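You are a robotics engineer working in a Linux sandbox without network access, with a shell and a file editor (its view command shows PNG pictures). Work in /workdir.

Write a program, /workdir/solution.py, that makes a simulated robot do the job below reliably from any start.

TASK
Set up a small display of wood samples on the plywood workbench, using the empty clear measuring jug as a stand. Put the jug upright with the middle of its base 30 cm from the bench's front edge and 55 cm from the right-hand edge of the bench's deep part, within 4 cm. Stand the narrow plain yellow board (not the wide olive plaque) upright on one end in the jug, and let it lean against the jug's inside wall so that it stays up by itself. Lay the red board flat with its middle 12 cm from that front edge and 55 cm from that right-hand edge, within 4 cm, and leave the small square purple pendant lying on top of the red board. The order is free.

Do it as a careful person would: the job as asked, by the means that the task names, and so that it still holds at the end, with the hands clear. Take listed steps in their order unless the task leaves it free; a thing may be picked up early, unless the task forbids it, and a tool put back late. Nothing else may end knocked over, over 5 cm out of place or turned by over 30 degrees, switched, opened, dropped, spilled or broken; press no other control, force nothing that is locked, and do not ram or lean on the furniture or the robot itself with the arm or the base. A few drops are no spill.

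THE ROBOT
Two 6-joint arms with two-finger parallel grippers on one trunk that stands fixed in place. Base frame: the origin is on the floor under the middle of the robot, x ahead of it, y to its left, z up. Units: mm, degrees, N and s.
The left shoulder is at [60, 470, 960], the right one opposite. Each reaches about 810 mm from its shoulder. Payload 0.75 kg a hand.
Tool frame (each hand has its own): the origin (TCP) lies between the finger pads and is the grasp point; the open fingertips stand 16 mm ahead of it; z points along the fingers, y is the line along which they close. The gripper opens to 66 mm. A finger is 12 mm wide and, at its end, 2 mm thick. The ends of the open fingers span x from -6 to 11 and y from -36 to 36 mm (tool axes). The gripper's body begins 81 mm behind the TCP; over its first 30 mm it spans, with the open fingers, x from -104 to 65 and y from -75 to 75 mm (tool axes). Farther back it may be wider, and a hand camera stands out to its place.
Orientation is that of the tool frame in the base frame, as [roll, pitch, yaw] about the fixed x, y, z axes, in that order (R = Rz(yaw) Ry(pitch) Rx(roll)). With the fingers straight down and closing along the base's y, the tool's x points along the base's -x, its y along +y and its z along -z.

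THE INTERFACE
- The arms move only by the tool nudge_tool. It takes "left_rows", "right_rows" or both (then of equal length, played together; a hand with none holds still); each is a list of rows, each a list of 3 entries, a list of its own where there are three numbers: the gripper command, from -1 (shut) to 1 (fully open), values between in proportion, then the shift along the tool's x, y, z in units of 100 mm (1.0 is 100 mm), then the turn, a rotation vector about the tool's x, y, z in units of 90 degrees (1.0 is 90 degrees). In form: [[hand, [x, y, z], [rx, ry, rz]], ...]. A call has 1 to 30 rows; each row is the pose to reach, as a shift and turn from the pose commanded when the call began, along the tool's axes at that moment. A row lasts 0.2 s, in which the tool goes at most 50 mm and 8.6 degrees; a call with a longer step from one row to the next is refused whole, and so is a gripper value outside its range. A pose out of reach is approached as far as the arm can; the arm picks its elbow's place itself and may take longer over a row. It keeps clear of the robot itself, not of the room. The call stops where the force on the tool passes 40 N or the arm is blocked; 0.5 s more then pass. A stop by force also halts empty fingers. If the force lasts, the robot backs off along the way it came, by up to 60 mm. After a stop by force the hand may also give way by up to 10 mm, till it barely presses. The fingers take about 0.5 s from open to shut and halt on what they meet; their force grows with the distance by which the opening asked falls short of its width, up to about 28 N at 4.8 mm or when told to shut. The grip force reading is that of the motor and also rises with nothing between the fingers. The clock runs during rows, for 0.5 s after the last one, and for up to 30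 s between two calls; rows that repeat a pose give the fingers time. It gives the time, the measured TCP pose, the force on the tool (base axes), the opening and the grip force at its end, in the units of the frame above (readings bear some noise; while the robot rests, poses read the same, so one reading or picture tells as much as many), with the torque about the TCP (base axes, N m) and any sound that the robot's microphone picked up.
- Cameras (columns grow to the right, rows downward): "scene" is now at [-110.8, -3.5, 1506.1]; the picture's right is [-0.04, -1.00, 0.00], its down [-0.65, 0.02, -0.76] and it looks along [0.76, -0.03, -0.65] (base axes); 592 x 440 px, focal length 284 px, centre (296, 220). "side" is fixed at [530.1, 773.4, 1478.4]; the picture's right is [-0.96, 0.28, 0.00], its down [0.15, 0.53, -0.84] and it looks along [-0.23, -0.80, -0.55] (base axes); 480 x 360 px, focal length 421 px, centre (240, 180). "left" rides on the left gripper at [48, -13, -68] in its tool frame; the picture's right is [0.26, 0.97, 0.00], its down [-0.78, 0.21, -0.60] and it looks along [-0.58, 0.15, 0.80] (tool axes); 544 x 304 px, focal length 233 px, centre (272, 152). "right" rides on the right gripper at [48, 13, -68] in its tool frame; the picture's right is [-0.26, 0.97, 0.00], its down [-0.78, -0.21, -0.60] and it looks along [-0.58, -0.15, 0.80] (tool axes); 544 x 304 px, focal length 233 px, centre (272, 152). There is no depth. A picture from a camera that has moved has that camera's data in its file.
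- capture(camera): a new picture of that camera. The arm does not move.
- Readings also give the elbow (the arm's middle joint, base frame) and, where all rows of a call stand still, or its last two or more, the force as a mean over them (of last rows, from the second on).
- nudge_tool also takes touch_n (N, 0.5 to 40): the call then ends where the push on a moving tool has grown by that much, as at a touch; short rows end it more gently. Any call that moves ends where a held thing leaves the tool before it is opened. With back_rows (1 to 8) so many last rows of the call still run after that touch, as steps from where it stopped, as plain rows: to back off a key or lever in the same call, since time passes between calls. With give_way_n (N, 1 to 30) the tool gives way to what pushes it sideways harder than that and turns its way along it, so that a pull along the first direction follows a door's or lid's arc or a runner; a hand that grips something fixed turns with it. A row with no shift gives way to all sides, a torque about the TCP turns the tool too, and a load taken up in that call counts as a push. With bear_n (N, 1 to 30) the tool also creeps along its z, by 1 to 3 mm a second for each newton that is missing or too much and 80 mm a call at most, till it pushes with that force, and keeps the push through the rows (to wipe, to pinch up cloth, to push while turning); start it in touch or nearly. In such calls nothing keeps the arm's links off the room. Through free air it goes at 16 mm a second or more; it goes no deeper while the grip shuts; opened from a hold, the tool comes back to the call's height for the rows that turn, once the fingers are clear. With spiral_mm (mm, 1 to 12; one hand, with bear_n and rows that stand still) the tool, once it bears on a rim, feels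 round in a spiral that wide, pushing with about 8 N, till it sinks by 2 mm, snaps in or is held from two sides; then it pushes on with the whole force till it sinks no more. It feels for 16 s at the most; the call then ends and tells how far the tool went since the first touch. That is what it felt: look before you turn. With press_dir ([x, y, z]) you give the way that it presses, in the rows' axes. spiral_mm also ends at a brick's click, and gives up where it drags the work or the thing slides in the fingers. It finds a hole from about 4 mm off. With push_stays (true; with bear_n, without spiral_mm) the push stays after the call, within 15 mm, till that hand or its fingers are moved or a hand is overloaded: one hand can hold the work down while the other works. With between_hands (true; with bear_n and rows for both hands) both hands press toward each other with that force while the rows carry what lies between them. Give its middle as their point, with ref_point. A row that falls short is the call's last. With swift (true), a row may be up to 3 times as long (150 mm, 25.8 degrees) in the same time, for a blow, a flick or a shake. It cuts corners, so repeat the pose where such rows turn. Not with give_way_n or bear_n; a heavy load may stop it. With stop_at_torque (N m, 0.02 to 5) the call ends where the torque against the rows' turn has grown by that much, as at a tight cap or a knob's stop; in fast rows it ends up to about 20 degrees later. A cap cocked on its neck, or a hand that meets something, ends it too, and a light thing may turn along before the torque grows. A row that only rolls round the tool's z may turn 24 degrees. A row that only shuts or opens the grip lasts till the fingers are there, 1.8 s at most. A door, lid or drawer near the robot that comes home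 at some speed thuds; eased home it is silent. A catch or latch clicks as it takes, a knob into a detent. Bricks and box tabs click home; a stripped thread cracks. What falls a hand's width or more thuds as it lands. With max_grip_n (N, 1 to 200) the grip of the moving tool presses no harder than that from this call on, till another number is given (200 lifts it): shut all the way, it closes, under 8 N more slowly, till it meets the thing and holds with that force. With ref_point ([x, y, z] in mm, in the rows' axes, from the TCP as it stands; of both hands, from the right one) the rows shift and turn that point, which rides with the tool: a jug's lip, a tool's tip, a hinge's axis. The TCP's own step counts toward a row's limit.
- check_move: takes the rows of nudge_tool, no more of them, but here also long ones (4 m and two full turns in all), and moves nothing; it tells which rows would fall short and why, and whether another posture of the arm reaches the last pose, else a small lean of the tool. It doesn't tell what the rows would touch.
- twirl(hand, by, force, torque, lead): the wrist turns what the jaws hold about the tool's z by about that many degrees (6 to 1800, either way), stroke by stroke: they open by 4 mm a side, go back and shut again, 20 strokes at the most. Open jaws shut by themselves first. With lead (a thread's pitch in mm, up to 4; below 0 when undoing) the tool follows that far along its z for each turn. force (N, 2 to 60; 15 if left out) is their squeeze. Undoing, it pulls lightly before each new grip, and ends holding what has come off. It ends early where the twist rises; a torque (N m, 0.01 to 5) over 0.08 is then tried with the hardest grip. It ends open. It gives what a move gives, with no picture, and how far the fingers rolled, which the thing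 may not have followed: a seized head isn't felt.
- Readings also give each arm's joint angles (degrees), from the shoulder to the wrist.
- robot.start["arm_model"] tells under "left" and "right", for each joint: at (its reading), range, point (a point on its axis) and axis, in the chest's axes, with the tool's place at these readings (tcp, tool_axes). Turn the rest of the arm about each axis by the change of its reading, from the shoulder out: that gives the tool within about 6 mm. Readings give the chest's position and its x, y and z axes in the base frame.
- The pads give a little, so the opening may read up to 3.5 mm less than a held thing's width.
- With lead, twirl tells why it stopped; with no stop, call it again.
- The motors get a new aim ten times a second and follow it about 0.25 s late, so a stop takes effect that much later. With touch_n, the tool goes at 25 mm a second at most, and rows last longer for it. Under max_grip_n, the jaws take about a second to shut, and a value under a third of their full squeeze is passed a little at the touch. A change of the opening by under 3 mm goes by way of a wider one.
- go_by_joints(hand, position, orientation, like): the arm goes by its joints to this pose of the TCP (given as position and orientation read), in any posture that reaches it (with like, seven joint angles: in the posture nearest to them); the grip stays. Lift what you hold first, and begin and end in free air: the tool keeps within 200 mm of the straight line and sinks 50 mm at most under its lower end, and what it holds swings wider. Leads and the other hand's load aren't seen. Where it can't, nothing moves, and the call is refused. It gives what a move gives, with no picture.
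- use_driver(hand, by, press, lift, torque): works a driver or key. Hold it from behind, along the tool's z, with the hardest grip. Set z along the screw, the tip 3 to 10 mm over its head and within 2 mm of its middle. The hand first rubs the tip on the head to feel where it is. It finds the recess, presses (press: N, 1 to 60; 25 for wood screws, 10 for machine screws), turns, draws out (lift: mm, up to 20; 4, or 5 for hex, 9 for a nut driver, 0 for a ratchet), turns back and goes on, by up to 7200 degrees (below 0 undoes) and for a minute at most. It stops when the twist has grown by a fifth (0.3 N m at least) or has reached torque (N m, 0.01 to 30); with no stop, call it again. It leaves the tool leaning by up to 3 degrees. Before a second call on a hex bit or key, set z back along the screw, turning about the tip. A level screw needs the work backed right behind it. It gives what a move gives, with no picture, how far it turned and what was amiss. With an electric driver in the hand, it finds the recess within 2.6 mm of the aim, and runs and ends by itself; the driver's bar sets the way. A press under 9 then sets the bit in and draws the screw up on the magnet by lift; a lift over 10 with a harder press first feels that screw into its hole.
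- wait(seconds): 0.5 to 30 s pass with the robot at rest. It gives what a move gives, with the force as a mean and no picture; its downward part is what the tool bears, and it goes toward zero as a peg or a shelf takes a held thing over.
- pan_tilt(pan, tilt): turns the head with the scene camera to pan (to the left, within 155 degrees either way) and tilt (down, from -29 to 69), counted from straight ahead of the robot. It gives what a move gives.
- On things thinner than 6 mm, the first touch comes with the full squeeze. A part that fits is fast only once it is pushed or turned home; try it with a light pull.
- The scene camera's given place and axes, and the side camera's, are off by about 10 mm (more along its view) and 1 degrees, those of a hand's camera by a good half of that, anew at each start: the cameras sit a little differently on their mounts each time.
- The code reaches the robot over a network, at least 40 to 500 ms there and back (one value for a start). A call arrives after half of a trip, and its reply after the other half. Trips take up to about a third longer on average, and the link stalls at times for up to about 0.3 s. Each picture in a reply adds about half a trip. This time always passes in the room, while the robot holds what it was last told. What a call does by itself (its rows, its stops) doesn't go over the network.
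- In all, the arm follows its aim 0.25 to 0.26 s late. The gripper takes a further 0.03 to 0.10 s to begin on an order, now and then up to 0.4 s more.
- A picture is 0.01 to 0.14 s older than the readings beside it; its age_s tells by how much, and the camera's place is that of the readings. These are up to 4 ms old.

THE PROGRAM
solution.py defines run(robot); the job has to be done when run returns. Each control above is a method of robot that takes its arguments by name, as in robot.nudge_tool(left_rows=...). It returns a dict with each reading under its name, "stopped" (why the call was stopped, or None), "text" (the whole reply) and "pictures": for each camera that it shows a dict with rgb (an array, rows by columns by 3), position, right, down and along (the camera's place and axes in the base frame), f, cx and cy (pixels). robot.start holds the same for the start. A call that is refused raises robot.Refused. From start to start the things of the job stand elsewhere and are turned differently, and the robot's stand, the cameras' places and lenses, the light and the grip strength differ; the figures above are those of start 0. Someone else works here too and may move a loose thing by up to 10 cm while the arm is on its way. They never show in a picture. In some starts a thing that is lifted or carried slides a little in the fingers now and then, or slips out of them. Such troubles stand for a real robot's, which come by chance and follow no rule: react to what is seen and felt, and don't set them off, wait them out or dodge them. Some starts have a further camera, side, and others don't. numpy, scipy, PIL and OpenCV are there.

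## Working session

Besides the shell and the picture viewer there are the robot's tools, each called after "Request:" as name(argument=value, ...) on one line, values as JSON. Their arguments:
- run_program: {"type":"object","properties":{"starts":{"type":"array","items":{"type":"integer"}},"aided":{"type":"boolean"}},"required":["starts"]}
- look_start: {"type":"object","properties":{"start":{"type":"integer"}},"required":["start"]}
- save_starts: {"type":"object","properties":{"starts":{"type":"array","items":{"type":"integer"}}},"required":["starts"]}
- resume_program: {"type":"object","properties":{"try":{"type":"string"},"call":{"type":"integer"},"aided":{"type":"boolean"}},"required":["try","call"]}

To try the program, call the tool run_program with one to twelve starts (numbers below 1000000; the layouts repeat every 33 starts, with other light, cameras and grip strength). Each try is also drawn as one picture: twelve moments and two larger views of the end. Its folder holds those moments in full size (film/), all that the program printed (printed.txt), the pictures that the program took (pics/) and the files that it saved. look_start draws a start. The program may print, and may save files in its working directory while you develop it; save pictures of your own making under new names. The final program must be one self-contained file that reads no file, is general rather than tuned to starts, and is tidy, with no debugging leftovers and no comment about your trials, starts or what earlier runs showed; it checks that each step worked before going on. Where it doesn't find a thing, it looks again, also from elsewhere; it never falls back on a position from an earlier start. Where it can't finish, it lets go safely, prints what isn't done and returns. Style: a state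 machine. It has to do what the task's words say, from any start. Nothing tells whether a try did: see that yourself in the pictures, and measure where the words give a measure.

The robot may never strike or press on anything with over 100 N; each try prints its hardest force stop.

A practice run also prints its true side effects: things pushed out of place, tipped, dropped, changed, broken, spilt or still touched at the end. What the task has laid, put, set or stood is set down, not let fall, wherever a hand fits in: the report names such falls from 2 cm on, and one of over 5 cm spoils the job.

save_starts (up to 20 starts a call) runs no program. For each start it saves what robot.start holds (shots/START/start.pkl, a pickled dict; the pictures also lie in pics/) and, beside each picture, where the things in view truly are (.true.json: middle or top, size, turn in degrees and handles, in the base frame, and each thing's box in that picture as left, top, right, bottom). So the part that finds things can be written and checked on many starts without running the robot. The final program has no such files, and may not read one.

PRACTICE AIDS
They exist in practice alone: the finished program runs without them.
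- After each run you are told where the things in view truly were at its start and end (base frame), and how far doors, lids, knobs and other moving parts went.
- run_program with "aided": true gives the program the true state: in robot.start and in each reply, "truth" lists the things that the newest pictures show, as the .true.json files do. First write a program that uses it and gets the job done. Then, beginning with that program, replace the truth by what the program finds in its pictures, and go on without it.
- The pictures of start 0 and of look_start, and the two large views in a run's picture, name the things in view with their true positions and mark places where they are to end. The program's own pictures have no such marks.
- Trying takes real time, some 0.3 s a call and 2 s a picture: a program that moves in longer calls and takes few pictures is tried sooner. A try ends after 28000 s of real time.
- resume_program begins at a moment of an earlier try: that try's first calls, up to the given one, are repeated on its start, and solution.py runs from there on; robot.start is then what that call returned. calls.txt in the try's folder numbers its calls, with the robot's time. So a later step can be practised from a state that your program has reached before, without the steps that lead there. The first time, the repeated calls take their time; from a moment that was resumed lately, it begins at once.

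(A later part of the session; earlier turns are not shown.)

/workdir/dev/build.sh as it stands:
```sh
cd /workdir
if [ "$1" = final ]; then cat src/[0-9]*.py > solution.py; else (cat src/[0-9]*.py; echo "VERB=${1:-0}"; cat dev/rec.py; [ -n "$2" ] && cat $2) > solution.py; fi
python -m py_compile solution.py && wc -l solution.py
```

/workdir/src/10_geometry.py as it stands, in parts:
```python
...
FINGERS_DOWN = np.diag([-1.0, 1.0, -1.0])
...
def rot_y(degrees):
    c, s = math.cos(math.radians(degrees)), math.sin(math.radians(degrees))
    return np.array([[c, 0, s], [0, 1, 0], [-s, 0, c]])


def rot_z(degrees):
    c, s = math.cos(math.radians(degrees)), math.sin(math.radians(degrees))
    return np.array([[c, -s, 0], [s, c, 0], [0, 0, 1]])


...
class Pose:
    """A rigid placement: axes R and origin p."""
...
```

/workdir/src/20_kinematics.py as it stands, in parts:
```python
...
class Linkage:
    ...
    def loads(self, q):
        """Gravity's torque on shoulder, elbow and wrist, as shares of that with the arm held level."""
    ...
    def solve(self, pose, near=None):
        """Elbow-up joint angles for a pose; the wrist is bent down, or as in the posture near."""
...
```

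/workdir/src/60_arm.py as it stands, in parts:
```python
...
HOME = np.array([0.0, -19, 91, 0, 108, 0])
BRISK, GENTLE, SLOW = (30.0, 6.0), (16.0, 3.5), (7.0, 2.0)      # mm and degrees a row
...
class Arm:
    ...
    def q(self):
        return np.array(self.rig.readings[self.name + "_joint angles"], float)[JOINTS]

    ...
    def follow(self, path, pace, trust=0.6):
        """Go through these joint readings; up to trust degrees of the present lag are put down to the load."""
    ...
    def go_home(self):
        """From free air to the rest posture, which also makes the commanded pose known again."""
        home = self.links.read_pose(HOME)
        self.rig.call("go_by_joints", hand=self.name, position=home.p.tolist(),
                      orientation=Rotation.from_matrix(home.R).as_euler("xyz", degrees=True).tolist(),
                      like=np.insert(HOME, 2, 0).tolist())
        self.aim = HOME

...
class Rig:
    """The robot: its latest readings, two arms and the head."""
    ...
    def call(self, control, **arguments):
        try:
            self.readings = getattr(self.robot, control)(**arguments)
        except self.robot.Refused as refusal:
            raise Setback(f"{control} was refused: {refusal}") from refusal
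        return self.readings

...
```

View /workdir/v/a.png

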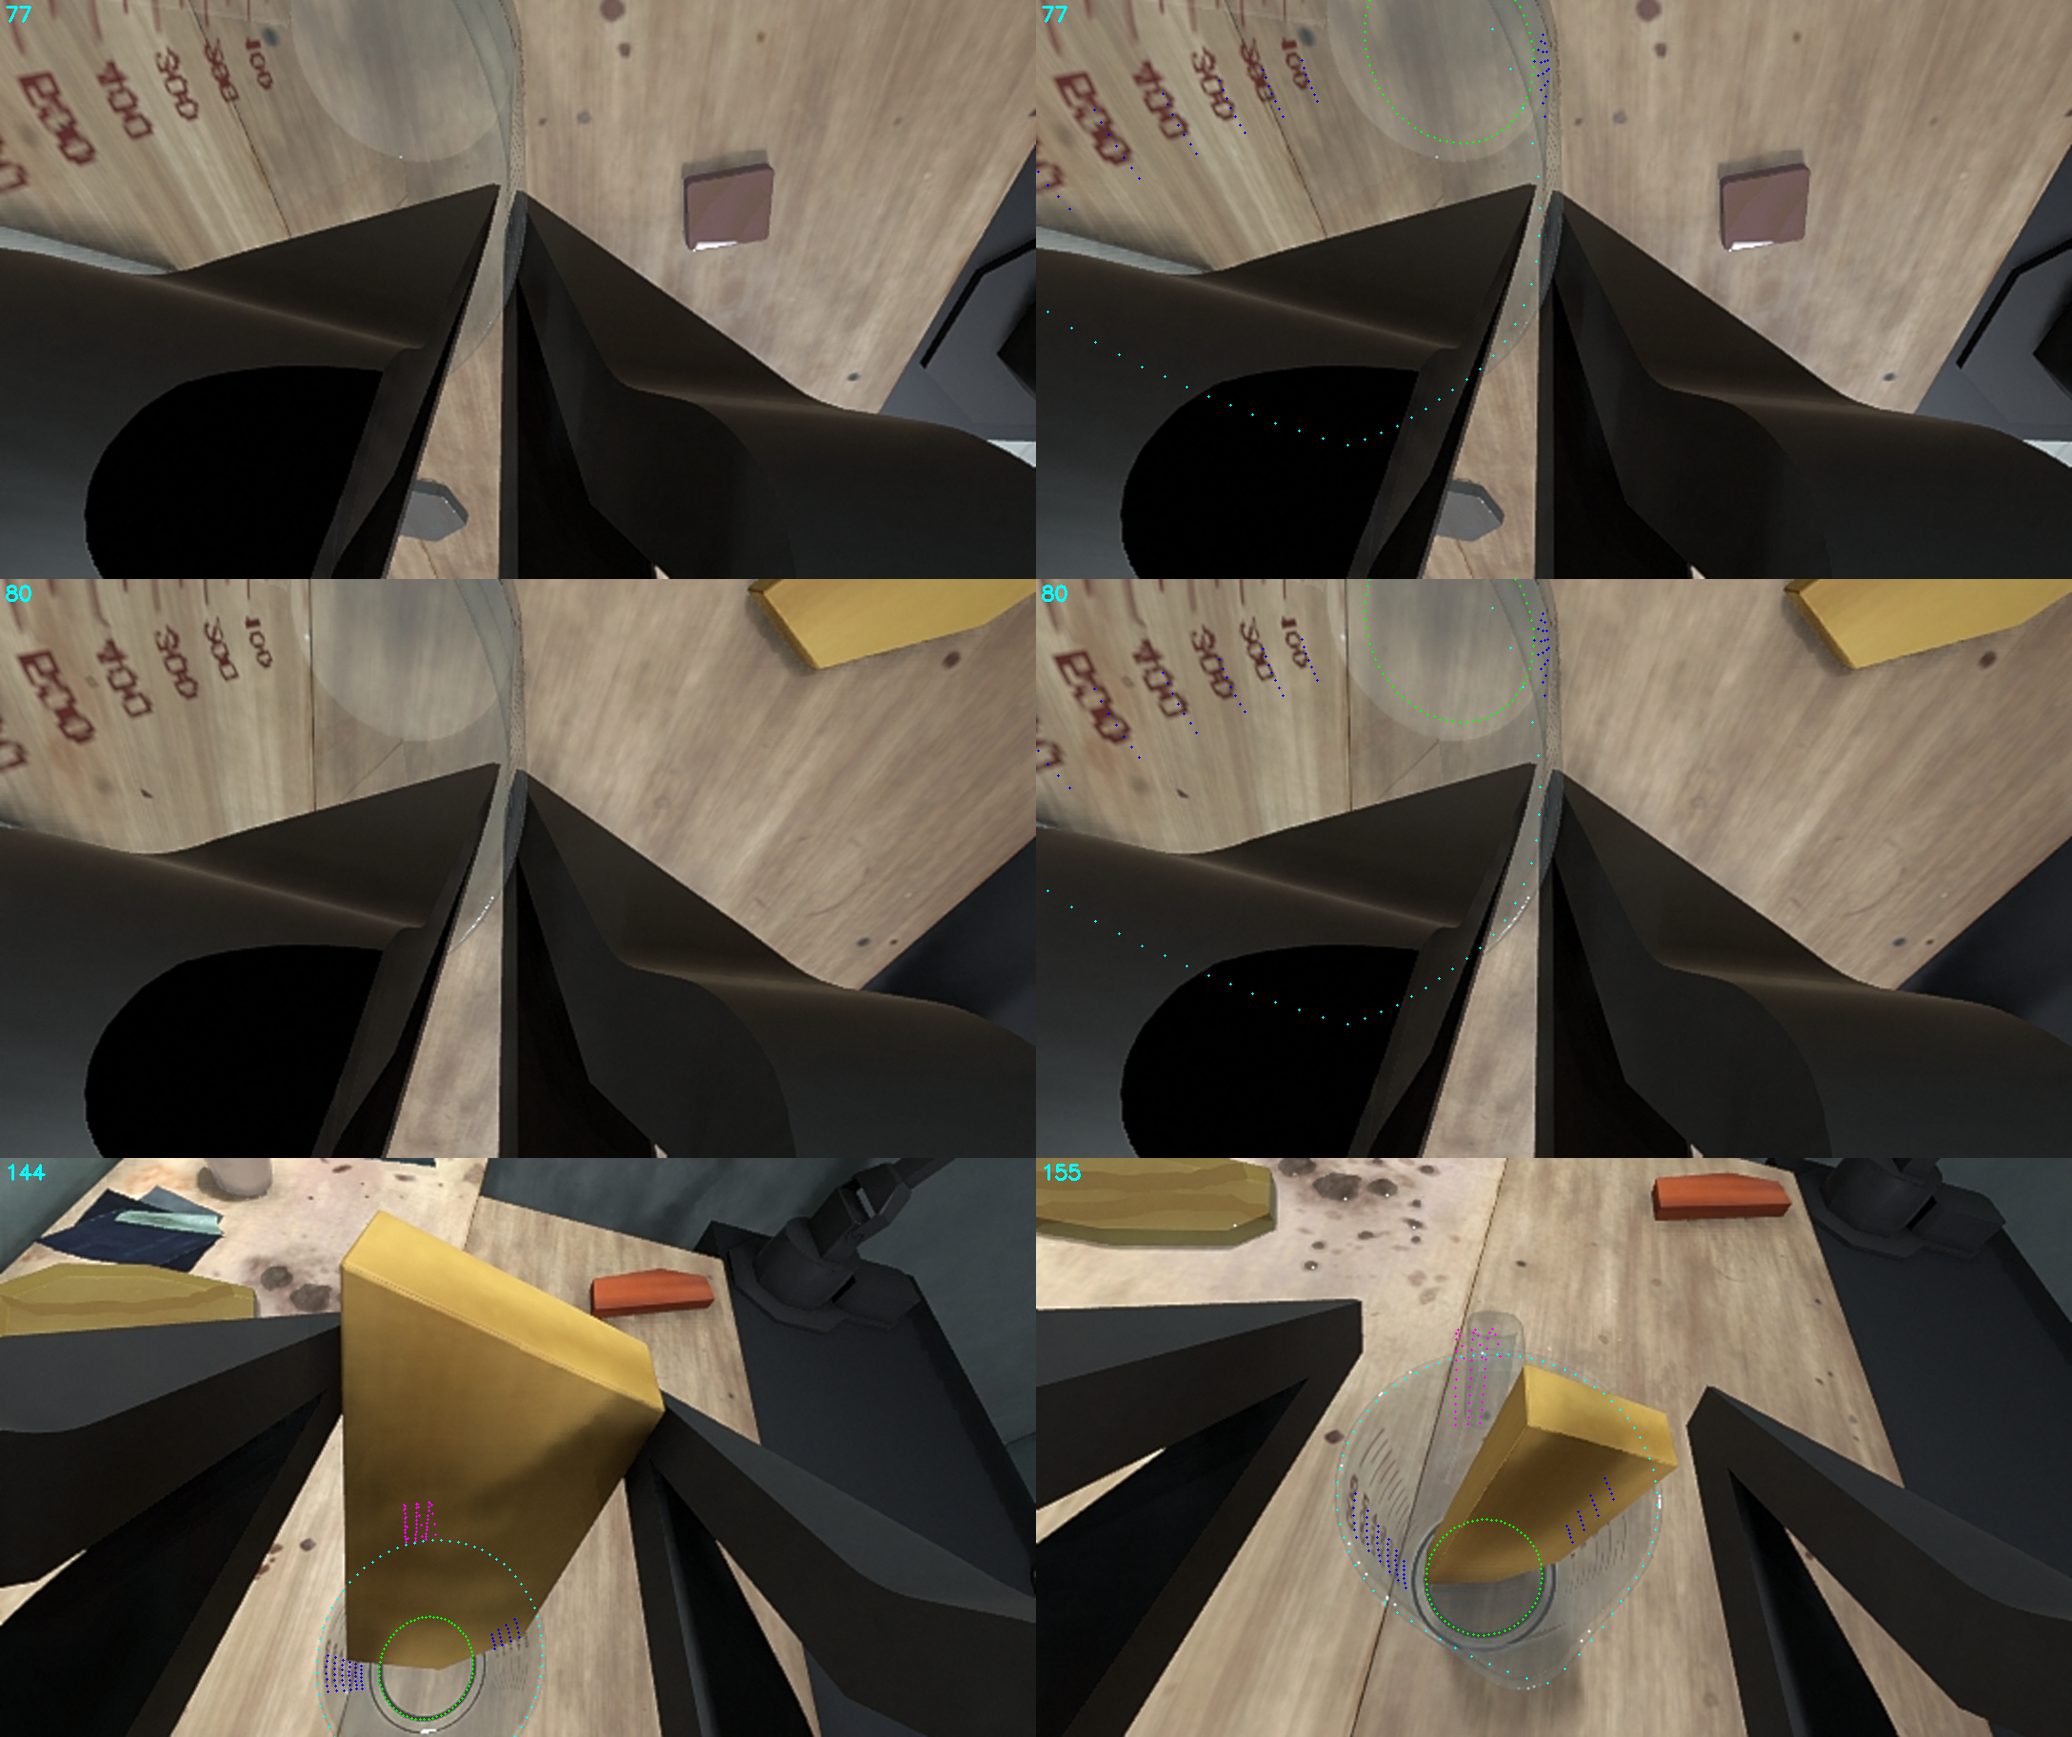

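```bash
cd /workdir; cat > dev/e4.py <<'E'
def run(robot):
    rig=Rig(robot); out=[]
    for a in rig.arms: a.go_home()
    for a in rig.arms:
        for out_,z,tilt in ((400,300,0),(480,290,0),(520,280,20),(470,200,60),(520,200,60),(555,190,60),(480,120,90),(530,120,90),(565,120,90),(585,110,90)):
            def post(o):
                R=rot_z(-a.links.sign*0)@rot_y(-tilt)@FINGERS_DOWN
                w=rot_z(-50 if a.name=='left' else 50)
                return a.links.solve(Pose(w@R,a.links.shoulder+w@(np.array([o,0,z])+200*R[:,2])))
            try:
                a.follow([post(out_-20)],GENTLE)
                for o in (out_,out_-20):
                    q0=a.q; a.follow([post(o)],SLOW); r=rig.call('wait',seconds=0.5)
                    out.append((a.name,a.q,a.q-q0,r[a.name+'_force'],a.aim-a.q))
                    print(a.name,out_,z,tilt,a.q[1:3],r[a.name+'_force'],'%.0f'%np.linalg.norm(r[a.name+'_force']),'%.2f'%a.links.loads(a.q)[0])
            except Setback as e:
                print('  stop',out_,z,tilt,a.q,str(e)[:100]); a.aim=a.q
        try: a.follow([HOME],GENTLE)
        except Setback as e: print(str(e)[:80])
        a.go_home()
    _pk.dump(out,open('log.pkl','wb'))
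E
bash dev/build.sh 0 dev/e4.py
```

```text
1634 solution.py
```

Request:
run_program(starts=[0,3,4,5], aided=true)

```text
start 0: the program ran to its end; ended at 475 s after 153 calls; force stops 0; side effects: none; picture: runs/007_start0/film.png
truly, at the start (base frame, mm): measuring jug middle [480.0, 256.0, 962.0], turned -90.0 degrees; workbench top [590.0, 263.0, 900.0], turned -90.0 degrees; yellow hardwood offcut middle [343.0, 71.0, 909.0], turned 56.0 degrees; red hardwood offcut middle [350.0, -268.0, 908.0], turned -154.0 degrees; purple pendant blank middle [349.0, 345.0, 904.0], turned -126.0 degrees
truly, at the end (base frame, mm): measuring jug middle [480.0, 256.0, 962.0], turned -90.0 degrees; workbench top [590.0, 263.0, 900.0], turned -90.0 degrees; yellow hardwood offcut middle [343.0, 71.0, 909.0], turned 56.0 degrees; red hardwood offcut middle [350.0, -268.0, 908.0], turned -154.0 degrees; purple pendant blank middle [349.0, 345.0, 904.0], turned -126.0 degrees; blue six-sided coaster middle [565.0, 630.0, 905.0], turned -75.0 degrees
truly, parts that move: blue scale tare button slides from 0 (shut) to 2 (open) mm: -0 at the start, -0 to -0 on the way, -0 at the end
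left 400 300 0 [ 8.1 79.7] [-11.1, 11.3, -8.1] 18 0.53
left 400 300 0 [ 3.6 85.5] [9.9, -12.4, 6.7] 17 0.49
left 480 290 0 [25.1 56.4] [-13.3, 18.1, -10.8] 25 0.69
left 480 290 0 [20.8 63.4] [15.3, -19.2, 8.2] 26 0.65
left 520 280 20 [37.7 37.2] [-18.1, 24.0, -11.5] 32 0.80
left 520 280 20 [30.4 49.7] [18.3, -22.8, 8.8] 31 0.75
left 470 200 60 [23.4 76.2] [-13.4, 15.3, -5.2] 21 0.73
left 470 200 60 [19.8 82.6] [13.2, -16.8, 1.5] 21 0.69
left 520 200 60 [34.8 57.4] [-15.9, 19.1, -6.6] 26 0.82
left 520 200 60 [30.2 65.5] [16.2, -21.6, 2.7] 27 0.79
left 555 190 60 [45.3 40.8] [-20.3, 24.4, -7.6] 33 0.89
left 555 190 60 [39.3 51.8] [19.4, -25.3, 4.2] 32 0.85
left 480 120 90 [29.8 81.2] [-12.6, 14.2, -0.9] 19 0.77
left 480 120 90 [26.7 87. ] [12.1, -13.5, -3.4] 18 0.74
left 530 120 90 [40.4 62.3] [-15.9, 19.0, -1.4] 25 0.86
left 530 120 90 [36.2 70.8] [16.5, -19.2, -1.4] 25 0.83
left 565 120 90 [50.2 44.3] [-17.2, 25.9, -3.2] 31 0.93
left 565 120 90 [44.4 55.8] [20.8, -23.8, -0.1] 32 0.89
left 585 110 90 [59.2 29.2] [-8.1, 1.8, 13.1] 16 0.97
left 585 110 90 [50.2 47.7] [10.5, -21.8, -4.4] 25 0.92
right 400 300 0 [ 7.9 79.5] [-9.6, -13.1, -9.0] 19 0.53
right 400 300 0 [ 3.5 85.5] [10.6, 14.5, 6.2] 19 0.49
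right 480 290 0 [26.2 55.1] [-15.5, -17.6, -10.2] 26 0.70
right 480 290 0 [20.4 63.8] [14.2, 17.7, 5.9] 23 0.65
right 520 280 20 [38.  36.5] [-19.6, -23.9, -12.6] 33 0.80
right 520 280 20 [30.7 49.3] [19.6, 22.7, 10.4] 32 0.75
right 470 200 60 [23.5 76.2] [-10.6, -15.3, -3.9] 19 0.73
right 470 200 60 [19.7 82.5] [14.4, 16.8, 2.9] 22 0.69
right 520 200 60 [34.8 57.4] [-16.3, -19.7, -6.3] 26 0.82
right 520 200 60 [30.3 65.9] [14.1, 17.8, 0.9] 23 0.79
right 555 190 60 [45.3 40.5] [-19.3, -24.4, -6.6] 32 0.89
right 555 190 60 [39.4 51.9] [21.0, 26.7, 3.3] 34 0.85
right 480 120 90 [29.7 81.2] [-11.5, -14.0, 0.3] 18 0.77
right 480 120 90 [26.8 87.2] [12.8, 16.9, -2.4] 21 0.74
right 530 120 90 [40.3 62.6] [-14.3, -18.2, -0.3] 23 0.86
right 530 120 90 [36.2 70.5] [16.6, 20.3, -1.1] 26 0.83
right 565 120 90 [50.4 44. ] [-20.0, -8.6, 3.8] 22 0.93
right 565 120 90 [44.2 56.4] [14.7, 14.9, -3.1] 21 0.89
right 585 110 90 [57.5 33.7] [5.2, -0.5, 0.5] 5 0.96
right 585 110 90 [49.9 47.2] [-4.3, -1.4, -7.1] 8 0.92

start 3: the program ran to its end; ended at 334 s after 131 calls; force stops 0; side effects: none; picture: runs/007_start3/film.png
truly, at the start (base frame, mm): measuring jug middle [530.0, 106.0, 962.0], turned -90.0 degrees; workbench top [640.0, 112.0, 900.0], turned -90.0 degrees; yellow hardwood offcut middle [483.0, -214.0, 909.0], turned 0.0 degrees; red hardwood offcut middle [370.0, -364.0, 908.0], turned 29.0 degrees; purple pendant blank middle [406.0, 269.0, 904.0], turned -109.0 degrees; blue six-sided coaster middle [615.0, 480.0, 905.0], turned -75.0 degrees
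truly, at the end (base frame, mm): measuring jug middle [561.0, 131.0, 962.0], turned -72.0 degrees; workbench top [640.0, 112.0, 900.0], turned -90.0 degrees; yellow hardwood offcut middle [483.0, -214.0, 909.0], turned 0.0 degrees; red hardwood offcut middle [370.0, -364.0, 908.0], turned 29.0 degrees; purple pendant blank middle [406.0, 269.0, 904.0], turned -109.0 degrees; blue six-sided coaster middle [615.0, 480.0, 905.0], turned -75.0 degrees; round amber coaster middle [605.0, 685.0, 905.0], turned -20.0 degrees
truly, parts that move: blue scale tare button slides from 0 (shut) to 2 (open) mm: -0 at the start, -0 to -0 on the way, -0 at the end
left 400 300 0 [ 8.4 79.7] [-9.5, 12.6, -8.3] 18 0.54
left 400 300 0 [ 4. 85.] [12.2, -13.1, 5.9] 19 0.49
left 480 290 0 [25.8 55.6] [-14.9, 18.3, -11.8] 26 0.69
left 480 290 0 [20.5 64. ] [16.0, -19.7, 8.2] 27 0.65
left 520 280 20 [37.5 37.7] [-16.2, 18.7, -9.8] 27 0.80
left 520 280 20 [31.1 48.9] [20.1, -22.4, 9.6] 32 0.76
left 470 200 60 [23.4 76.3] [-14.2, 14.2, -4.9] 21 0.73
left 470 200 60 [19.6 82.9] [15.2, -15.8, 2.1] 22 0.69
left 520 200 60 [35.1 57.4] [-15.8, 18.5, -6.1] 25 0.82
left 520 200 60 [30.3 65.5] [18.3, -21.1, 3.1] 28 0.79
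left 555 190 60 [45.8 39.7] [-19.4, 23.5, -6.5] 31 0.89
left 555 190 60 [39.3 51.8] [22.2, -25.0, 4.1] 34 0.85
left 480 120 90 [29.7 81.2] [-11.9, 15.1, -1.2] 19 0.77
left 480 120 90 [26.9 87.1] [14.2, -17.0, -2.9] 22 0.74
left 530 120 90 [40.6 62.2] [-15.2, 20.7, -2.5] 26 0.86
left 530 120 90 [36.1 70.9] [16.3, -20.5, -1.1] 26 0.83
left 565 120 90 [50.  44.8] [-23.9, 20.7, -2.5] 32 0.92
left 565 120 90 [44.4 55.8] [21.5, -23.3, -0.3] 32 0.89
left 585 110 90 [58.6 29.6] [-27.2, 2.8, 6.5] 28 0.96
left 585 110 90 [58.7 29.6] [24.4, -4.0, -4.8] 25 0.96
right 400 300 0 [ 7.5 80. ] [-9.9, -13.0, -7.1] 18 0.53
right 400 300 0 [ 4.2 85.4] [11.2, 14.1, 6.1] 19 0.49
right 480 290 0 [25.6 55.3] [-14.9, -18.0, -10.2] 25 0.69
right 480 290 0 [20.3 64.3] [15.2, 18.6, 7.6] 25 0.65
right 520 280 20 [37.7 37.1] [-18.9, -22.9, -11.6] 32 0.80
right 520 280 20 [30.8 49.7] [17.9, 23.4, 8.6] 31 0.75
right 470 200 60 [23.3 76.4] [-10.2, -12.2, -0.7] 16 0.73
right 470 200 60 [20.1 82.5] [13.8, 17.7, 1.7] 23 0.69
right 520 200 60 [34.8 57.4] [-15.8, -19.9, -5.0] 26 0.82
right 520 200 60 [30.2 66.3] [16.4, 20.6, 3.1] 27 0.79
right 555 190 60 [45.6 40. ] [-16.7, -18.7, -5.2] 26 0.89
right 555 190 60 [39.4 52.3] [20.8, 24.6, 2.9] 32 0.85
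right 480 120 90 [29.6 80.9] [-10.4, -12.3, -1.0] 16 0.77
right 480 120 90 [26.9 87.4] [14.0, 15.3, -2.1] 21 0.74
right 530 120 90 [40.7 61.8] [-18.8, -15.1, -1.5] 24 0.86
right 530 120 90 [36.5 71. ] [15.7, 20.6, -2.4] 26 0.83
right 565 120 90 [50.3 44.2] [-31.6, -5.1, 2.5] 32 0.93
right 565 120 90 [44.8 55.9] [20.2, 24.7, -1.6] 32 0.89
right 585 110 90 [57.3 32.6] [-6.3, -0.7, 7.9] 10 0.96
right 585 110 90 [49.9 47.8] [14.7, 20.5, -3.1] 25 0.92

start 4: the program ran to its end; ended at 424 s after 140 calls; force stops 0; side effects: jug tipped; picture: runs/007_start4/film.png
truly, at the start (base frame, mm): measuring jug middle [480.0, 56.0, 962.0], turned -90.0 degrees; workbench top [590.0, 63.0, 900.0], turned -90.0 degrees; yellow hardwood offcut middle [350.0, -156.0, 909.0], turned 122.0 degrees; red hardwood offcut middle [476.0, -332.0, 908.0], turned -151.0 degrees; purple pendant blank middle [408.0, 201.0, 904.0], turned 18.0 degrees; blue six-sided coaster middle [565.0, 430.0, 905.0], turned -75.0 degrees; round amber coaster middle [555.0, 635.0, 905.0], turned -20.0 degrees
truly, at the end (base frame, mm): measuring jug middle [384.0, 19.0, 940.0], turned -61.0 degrees; workbench top [590.0, 63.0, 900.0], turned -90.0 degrees; yellow hardwood offcut middle [350.0, -156.0, 909.0], turned 122.0 degrees; red hardwood offcut middle [476.0, -332.0, 908.0], turned -151.0 degrees; purple pendant blank middle [408.0, 201.0, 904.0], turned 18.0 degrees; blue six-sided coaster middle [565.0, 430.0, 905.0], turned -75.0 degrees; round amber coaster middle [555.0, 635.0, 905.0], turned -20.0 degrees
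truly, parts that move: blue scale tare button slides from 0 (shut) to 2 (open) mm: -0 at the start, -0 to -0 on the way, -0 at the end; pink scale power button slides from 0 (shut) to 2 (open) mm: -0 at the start, -0 to -0 on the way, -0 at the end
left 400 300 0 [ 7.8 80.1] [-10.3, 11.9, -9.0] 18 0.53
left 400 300 0 [ 4.  85.3] [10.4, -13.9, 6.2] 18 0.49
left 480 290 0 [25.7 55.7] [-14.2, 18.2, -10.2] 25 0.69
left 480 290 0 [20.6 63.7] [14.8, -18.0, 8.4] 25 0.65
left 520 280 20 [37.2 38.1] [-19.6, 24.4, -12.9] 34 0.80
left 520 280 20 [31.5 48.3] [18.7, -23.9, 8.9] 32 0.76
left 470 200 60 [23.4 76.3] [-12.1, 16.3, -4.8] 21 0.73
left 470 200 60 [19.8 82.5] [13.6, -15.7, 2.4] 21 0.69
left 520 200 60 [35.  57.3] [-17.1, 19.2, -6.8] 27 0.82
left 520 200 60 [30.3 65.2] [16.8, -21.3, 2.8] 27 0.79
left 555 190 60 [45.5 40.1] [-20.3, 25.9, -7.7] 34 0.89
left 555 190 60 [39.2 52.1] [20.8, -24.7, 5.3] 33 0.85
left 480 120 90 [29.9 81.2] [-12.2, 15.4, -1.3] 20 0.77
left 480 120 90 [26.7 87.1] [12.7, -16.5, -2.3] 21 0.74
left 530 120 90 [40.6 62.2] [-15.5, 19.3, -1.5] 25 0.86
left 530 120 90 [36.2 70.9] [16.0, -18.7, -2.2] 25 0.83
left 565 120 90 [50.3 44.4] [-14.9, 22.9, -2.4] 27 0.93
left 565 120 90 [44.4 56. ] [18.8, -24.3, -1.1] 31 0.89
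left 585 110 90 [57.  32.9] [-1.3, 5.4, 8.7] 10 0.96
left 585 110 90 [49.3 48.1] [8.3, -17.7, -5.0] 20 0.92
right 400 300 0 [ 8.  79.7] [-9.3, -12.7, -7.2] 17 0.53
right 400 300 0 [ 3.7 85.4] [11.6, 13.3, 6.6] 19 0.49
right 480 290 0 [25.8 55.6] [-13.3, -16.8, -10.4] 24 0.69
right 480 290 0 [21.  63.1] [15.1, 18.1, 7.8] 25 0.65
right 520 280 20 [37.7 36.8] [-18.2, -21.4, -11.8] 30 0.80
right 520 280 20 [30.5 49.7] [19.6, 22.1, 9.3] 31 0.75
right 470 200 60 [23.5 76.2] [-12.4, -13.2, -3.9] 19 0.73
right 470 200 60 [19.7 82.7] [15.0, 14.7, 1.8] 21 0.69
right 520 200 60 [35.  57.4] [-16.4, -18.3, -4.8] 25 0.82
right 520 200 60 [30.1 65.9] [16.8, 19.2, 2.9] 26 0.79
right 555 190 60 [45.8 39.6] [-20.9, -23.2, -6.2] 32 0.89
right 555 190 60 [39.2 52.2] [20.4, 23.2, 3.5] 31 0.85
right 480 120 90 [29.8 81.2] [-11.0, -14.1, -1.4] 18 0.77
right 480 120 90 [26.6 87.3] [13.0, 16.0, -1.6] 21 0.74
right 530 120 90 [40.6 62. ] [-15.1, -18.0, -1.4] 24 0.86
right 530 120 90 [36.1 70.9] [15.4, 18.8, -0.8] 24 0.83
right 565 120 90 [50.1 44. ] [-22.6, -20.2, -2.0] 30 0.93
right 565 120 90 [44.3 56.3] [19.1, 22.1, -0.1] 29 0.89
right 585 110 90 [59.3 28.7] [1.6, -8.3, 5.8] 10 0.97
right 585 110 90 [50.4 46.7] [19.6, 20.3, -2.9] 28 0.93

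start 5: the program ran to its end; ended at 550 s after 163 calls; force stops 0; side effects: jug tipped; picture: runs/007_start5/film.png
truly, at the start (base frame, mm): measuring jug middle [480.0, 56.0, 962.0], turned -90.0 degrees; workbench top [590.0, 62.0, 900.0], turned -90.0 degrees; yellow hardwood offcut middle [377.0, -207.0, 909.0], turned 9.0 degrees; red hardwood offcut middle [540.0, -340.0, 908.0], turned -155.0 degrees; purple pendant blank middle [364.0, 247.0, 904.0], turned -148.0 degrees; blue six-sided coaster middle [565.0, 430.0, 905.0], turned -75.0 degrees; round amber coaster middle [555.0, 635.0, 905.0], turned -20.0 degrees
truly, at the end (base frame, mm): measuring jug middle [385.0, 16.0, 940.0], turned -60.0 degrees; workbench top [590.0, 62.0, 900.0], turned -90.0 degrees; yellow hardwood offcut middle [377.0, -207.0, 909.0], turned 9.0 degrees; red hardwood offcut middle [540.0, -340.0, 908.0], turned -155.0 degrees; purple pendant blank middle [364.0, 247.0, 904.0], turned -148.0 degrees; blue six-sided coaster middle [565.0, 430.0, 905.0], turned -75.0 degrees; round amber coaster middle [555.0, 635.0, 905.0], turned -20.0 degrees
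truly, parts that move: blue scale tare button slides from 0 (shut) to 2 (open) mm: -0 at the start, -0 to -0 on the way, -0 at the end; pink scale power button slides from 0 (shut) to 2 (open) mm: -0 at the start, -0 to -0 on the way, -0 at the end
left 400 300 0 [ 8.1 79.8] [-10.8, 13.0, -8.3] 19 0.53
left 400 300 0 [ 4.  85.3] [10.7, -14.1, 6.4] 19 0.49
left 480 290 0 [25.7 55.6] [-14.5, 17.8, -11.0] 25 0.69
left 480 290 0 [20.7 63.7] [14.7, -19.4, 9.3] 26 0.65
left 520 280 20 [37.9 36.2] [-18.4, 23.4, -13.4] 33 0.80
left 520 280 20 [30.6 49.6] [21.5, -23.2, 10.3] 33 0.75
left 470 200 60 [23.6 76. ] [-12.8, 14.6, -5.2] 20 0.73
left 470 200 60 [19.7 82.5] [14.7, -16.4, 2.6] 22 0.69
left 520 200 60 [35.  57.4] [-15.1, 20.3, -5.4] 26 0.82
left 520 200 60 [30.4 65.7] [18.5, -21.6, 2.8] 29 0.79
left 555 190 60 [46.  39.4] [-21.3, 25.0, -8.2] 34 0.89
left 555 190 60 [39.3 51.9] [20.9, -23.8, 3.9] 32 0.85
left 480 120 90 [29.9 81.4] [-11.4, 15.2, -0.3] 19 0.77
left 480 120 90 [26.7 87.2] [14.3, -15.4, -3.2] 21 0.74
left 530 120 90 [40.9 61.5] [-14.5, 18.2, -1.3] 23 0.87
left 530 120 90 [36.1 71.5] [14.0, -15.1, -3.5] 21 0.83
left 565 120 90 [50.1 44.4] [-18.9, 27.2, -4.3] 33 0.93
left 565 120 90 [45.1 54.8] [19.7, -24.5, -0.9] 31 0.89
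left 585 110 90 [58.9 30.2] [0.0, 0.5, 1.3] 1 0.96
left 585 110 90 [50.8 46.3] [8.4, -9.3, -5.2] 14 0.93
right 400 300 0 [ 8.1 80. ] [-9.7, -12.0, -8.1] 17 0.53
right 400 300 0 [ 3.7 85.5] [10.1, 13.9, 6.0] 18 0.49
right 480 290 0 [26.1 54.9] [-13.9, -18.2, -9.7] 25 0.70
right 480 290 0 [20.5 63.5] [14.8, 17.8, 7.3] 24 0.65
right 520 280 20 [37.3 37.6] [-19.0, -21.6, -11.7] 31 0.80
right 520 280 20 [30.8 49.4] [18.5, 22.5, 8.9] 30 0.75
right 470 200 60 [23.5 76. ] [-12.1, -13.6, -4.3] 19 0.73
right 470 200 60 [19.7 82.6] [14.3, 15.6, 0.9] 21 0.69
right 520 200 60 [34.9 57.4] [-15.4, -19.1, -5.5] 25 0.82
right 520 200 60 [30.3 65.6] [16.2, 19.7, 2.7] 26 0.79
right 555 190 60 [45.3 40.6] [-18.7, -23.2, -6.6] 31 0.89
right 555 190 60 [39.  52.4] [19.9, 22.7, 2.6] 30 0.85
right 480 120 90 [30. 81.] [-11.1, -13.2, 0.8] 17 0.77
right 480 120 90 [26.5 87.1] [12.0, 15.8, -2.5] 20 0.74
right 530 120 90 [40.7 61.6] [-16.0, -17.5, -1.8] 24 0.86
right 530 120 90 [36.1 70.9] [15.3, 19.2, -1.8] 25 0.83
right 565 120 90 [50.5 43.6] [-17.6, -9.3, 3.6] 20 0.93
right 565 120 90 [44.4 56.1] [18.6, 23.6, -0.3] 30 0.89
right 585 110 90 [57.7 33.1] [2.8, -0.5, -0.5] 3 0.96
right 585 110 90 [50.2 46.7] [-2.8, -1.5, -5.2] 6 0.92
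```

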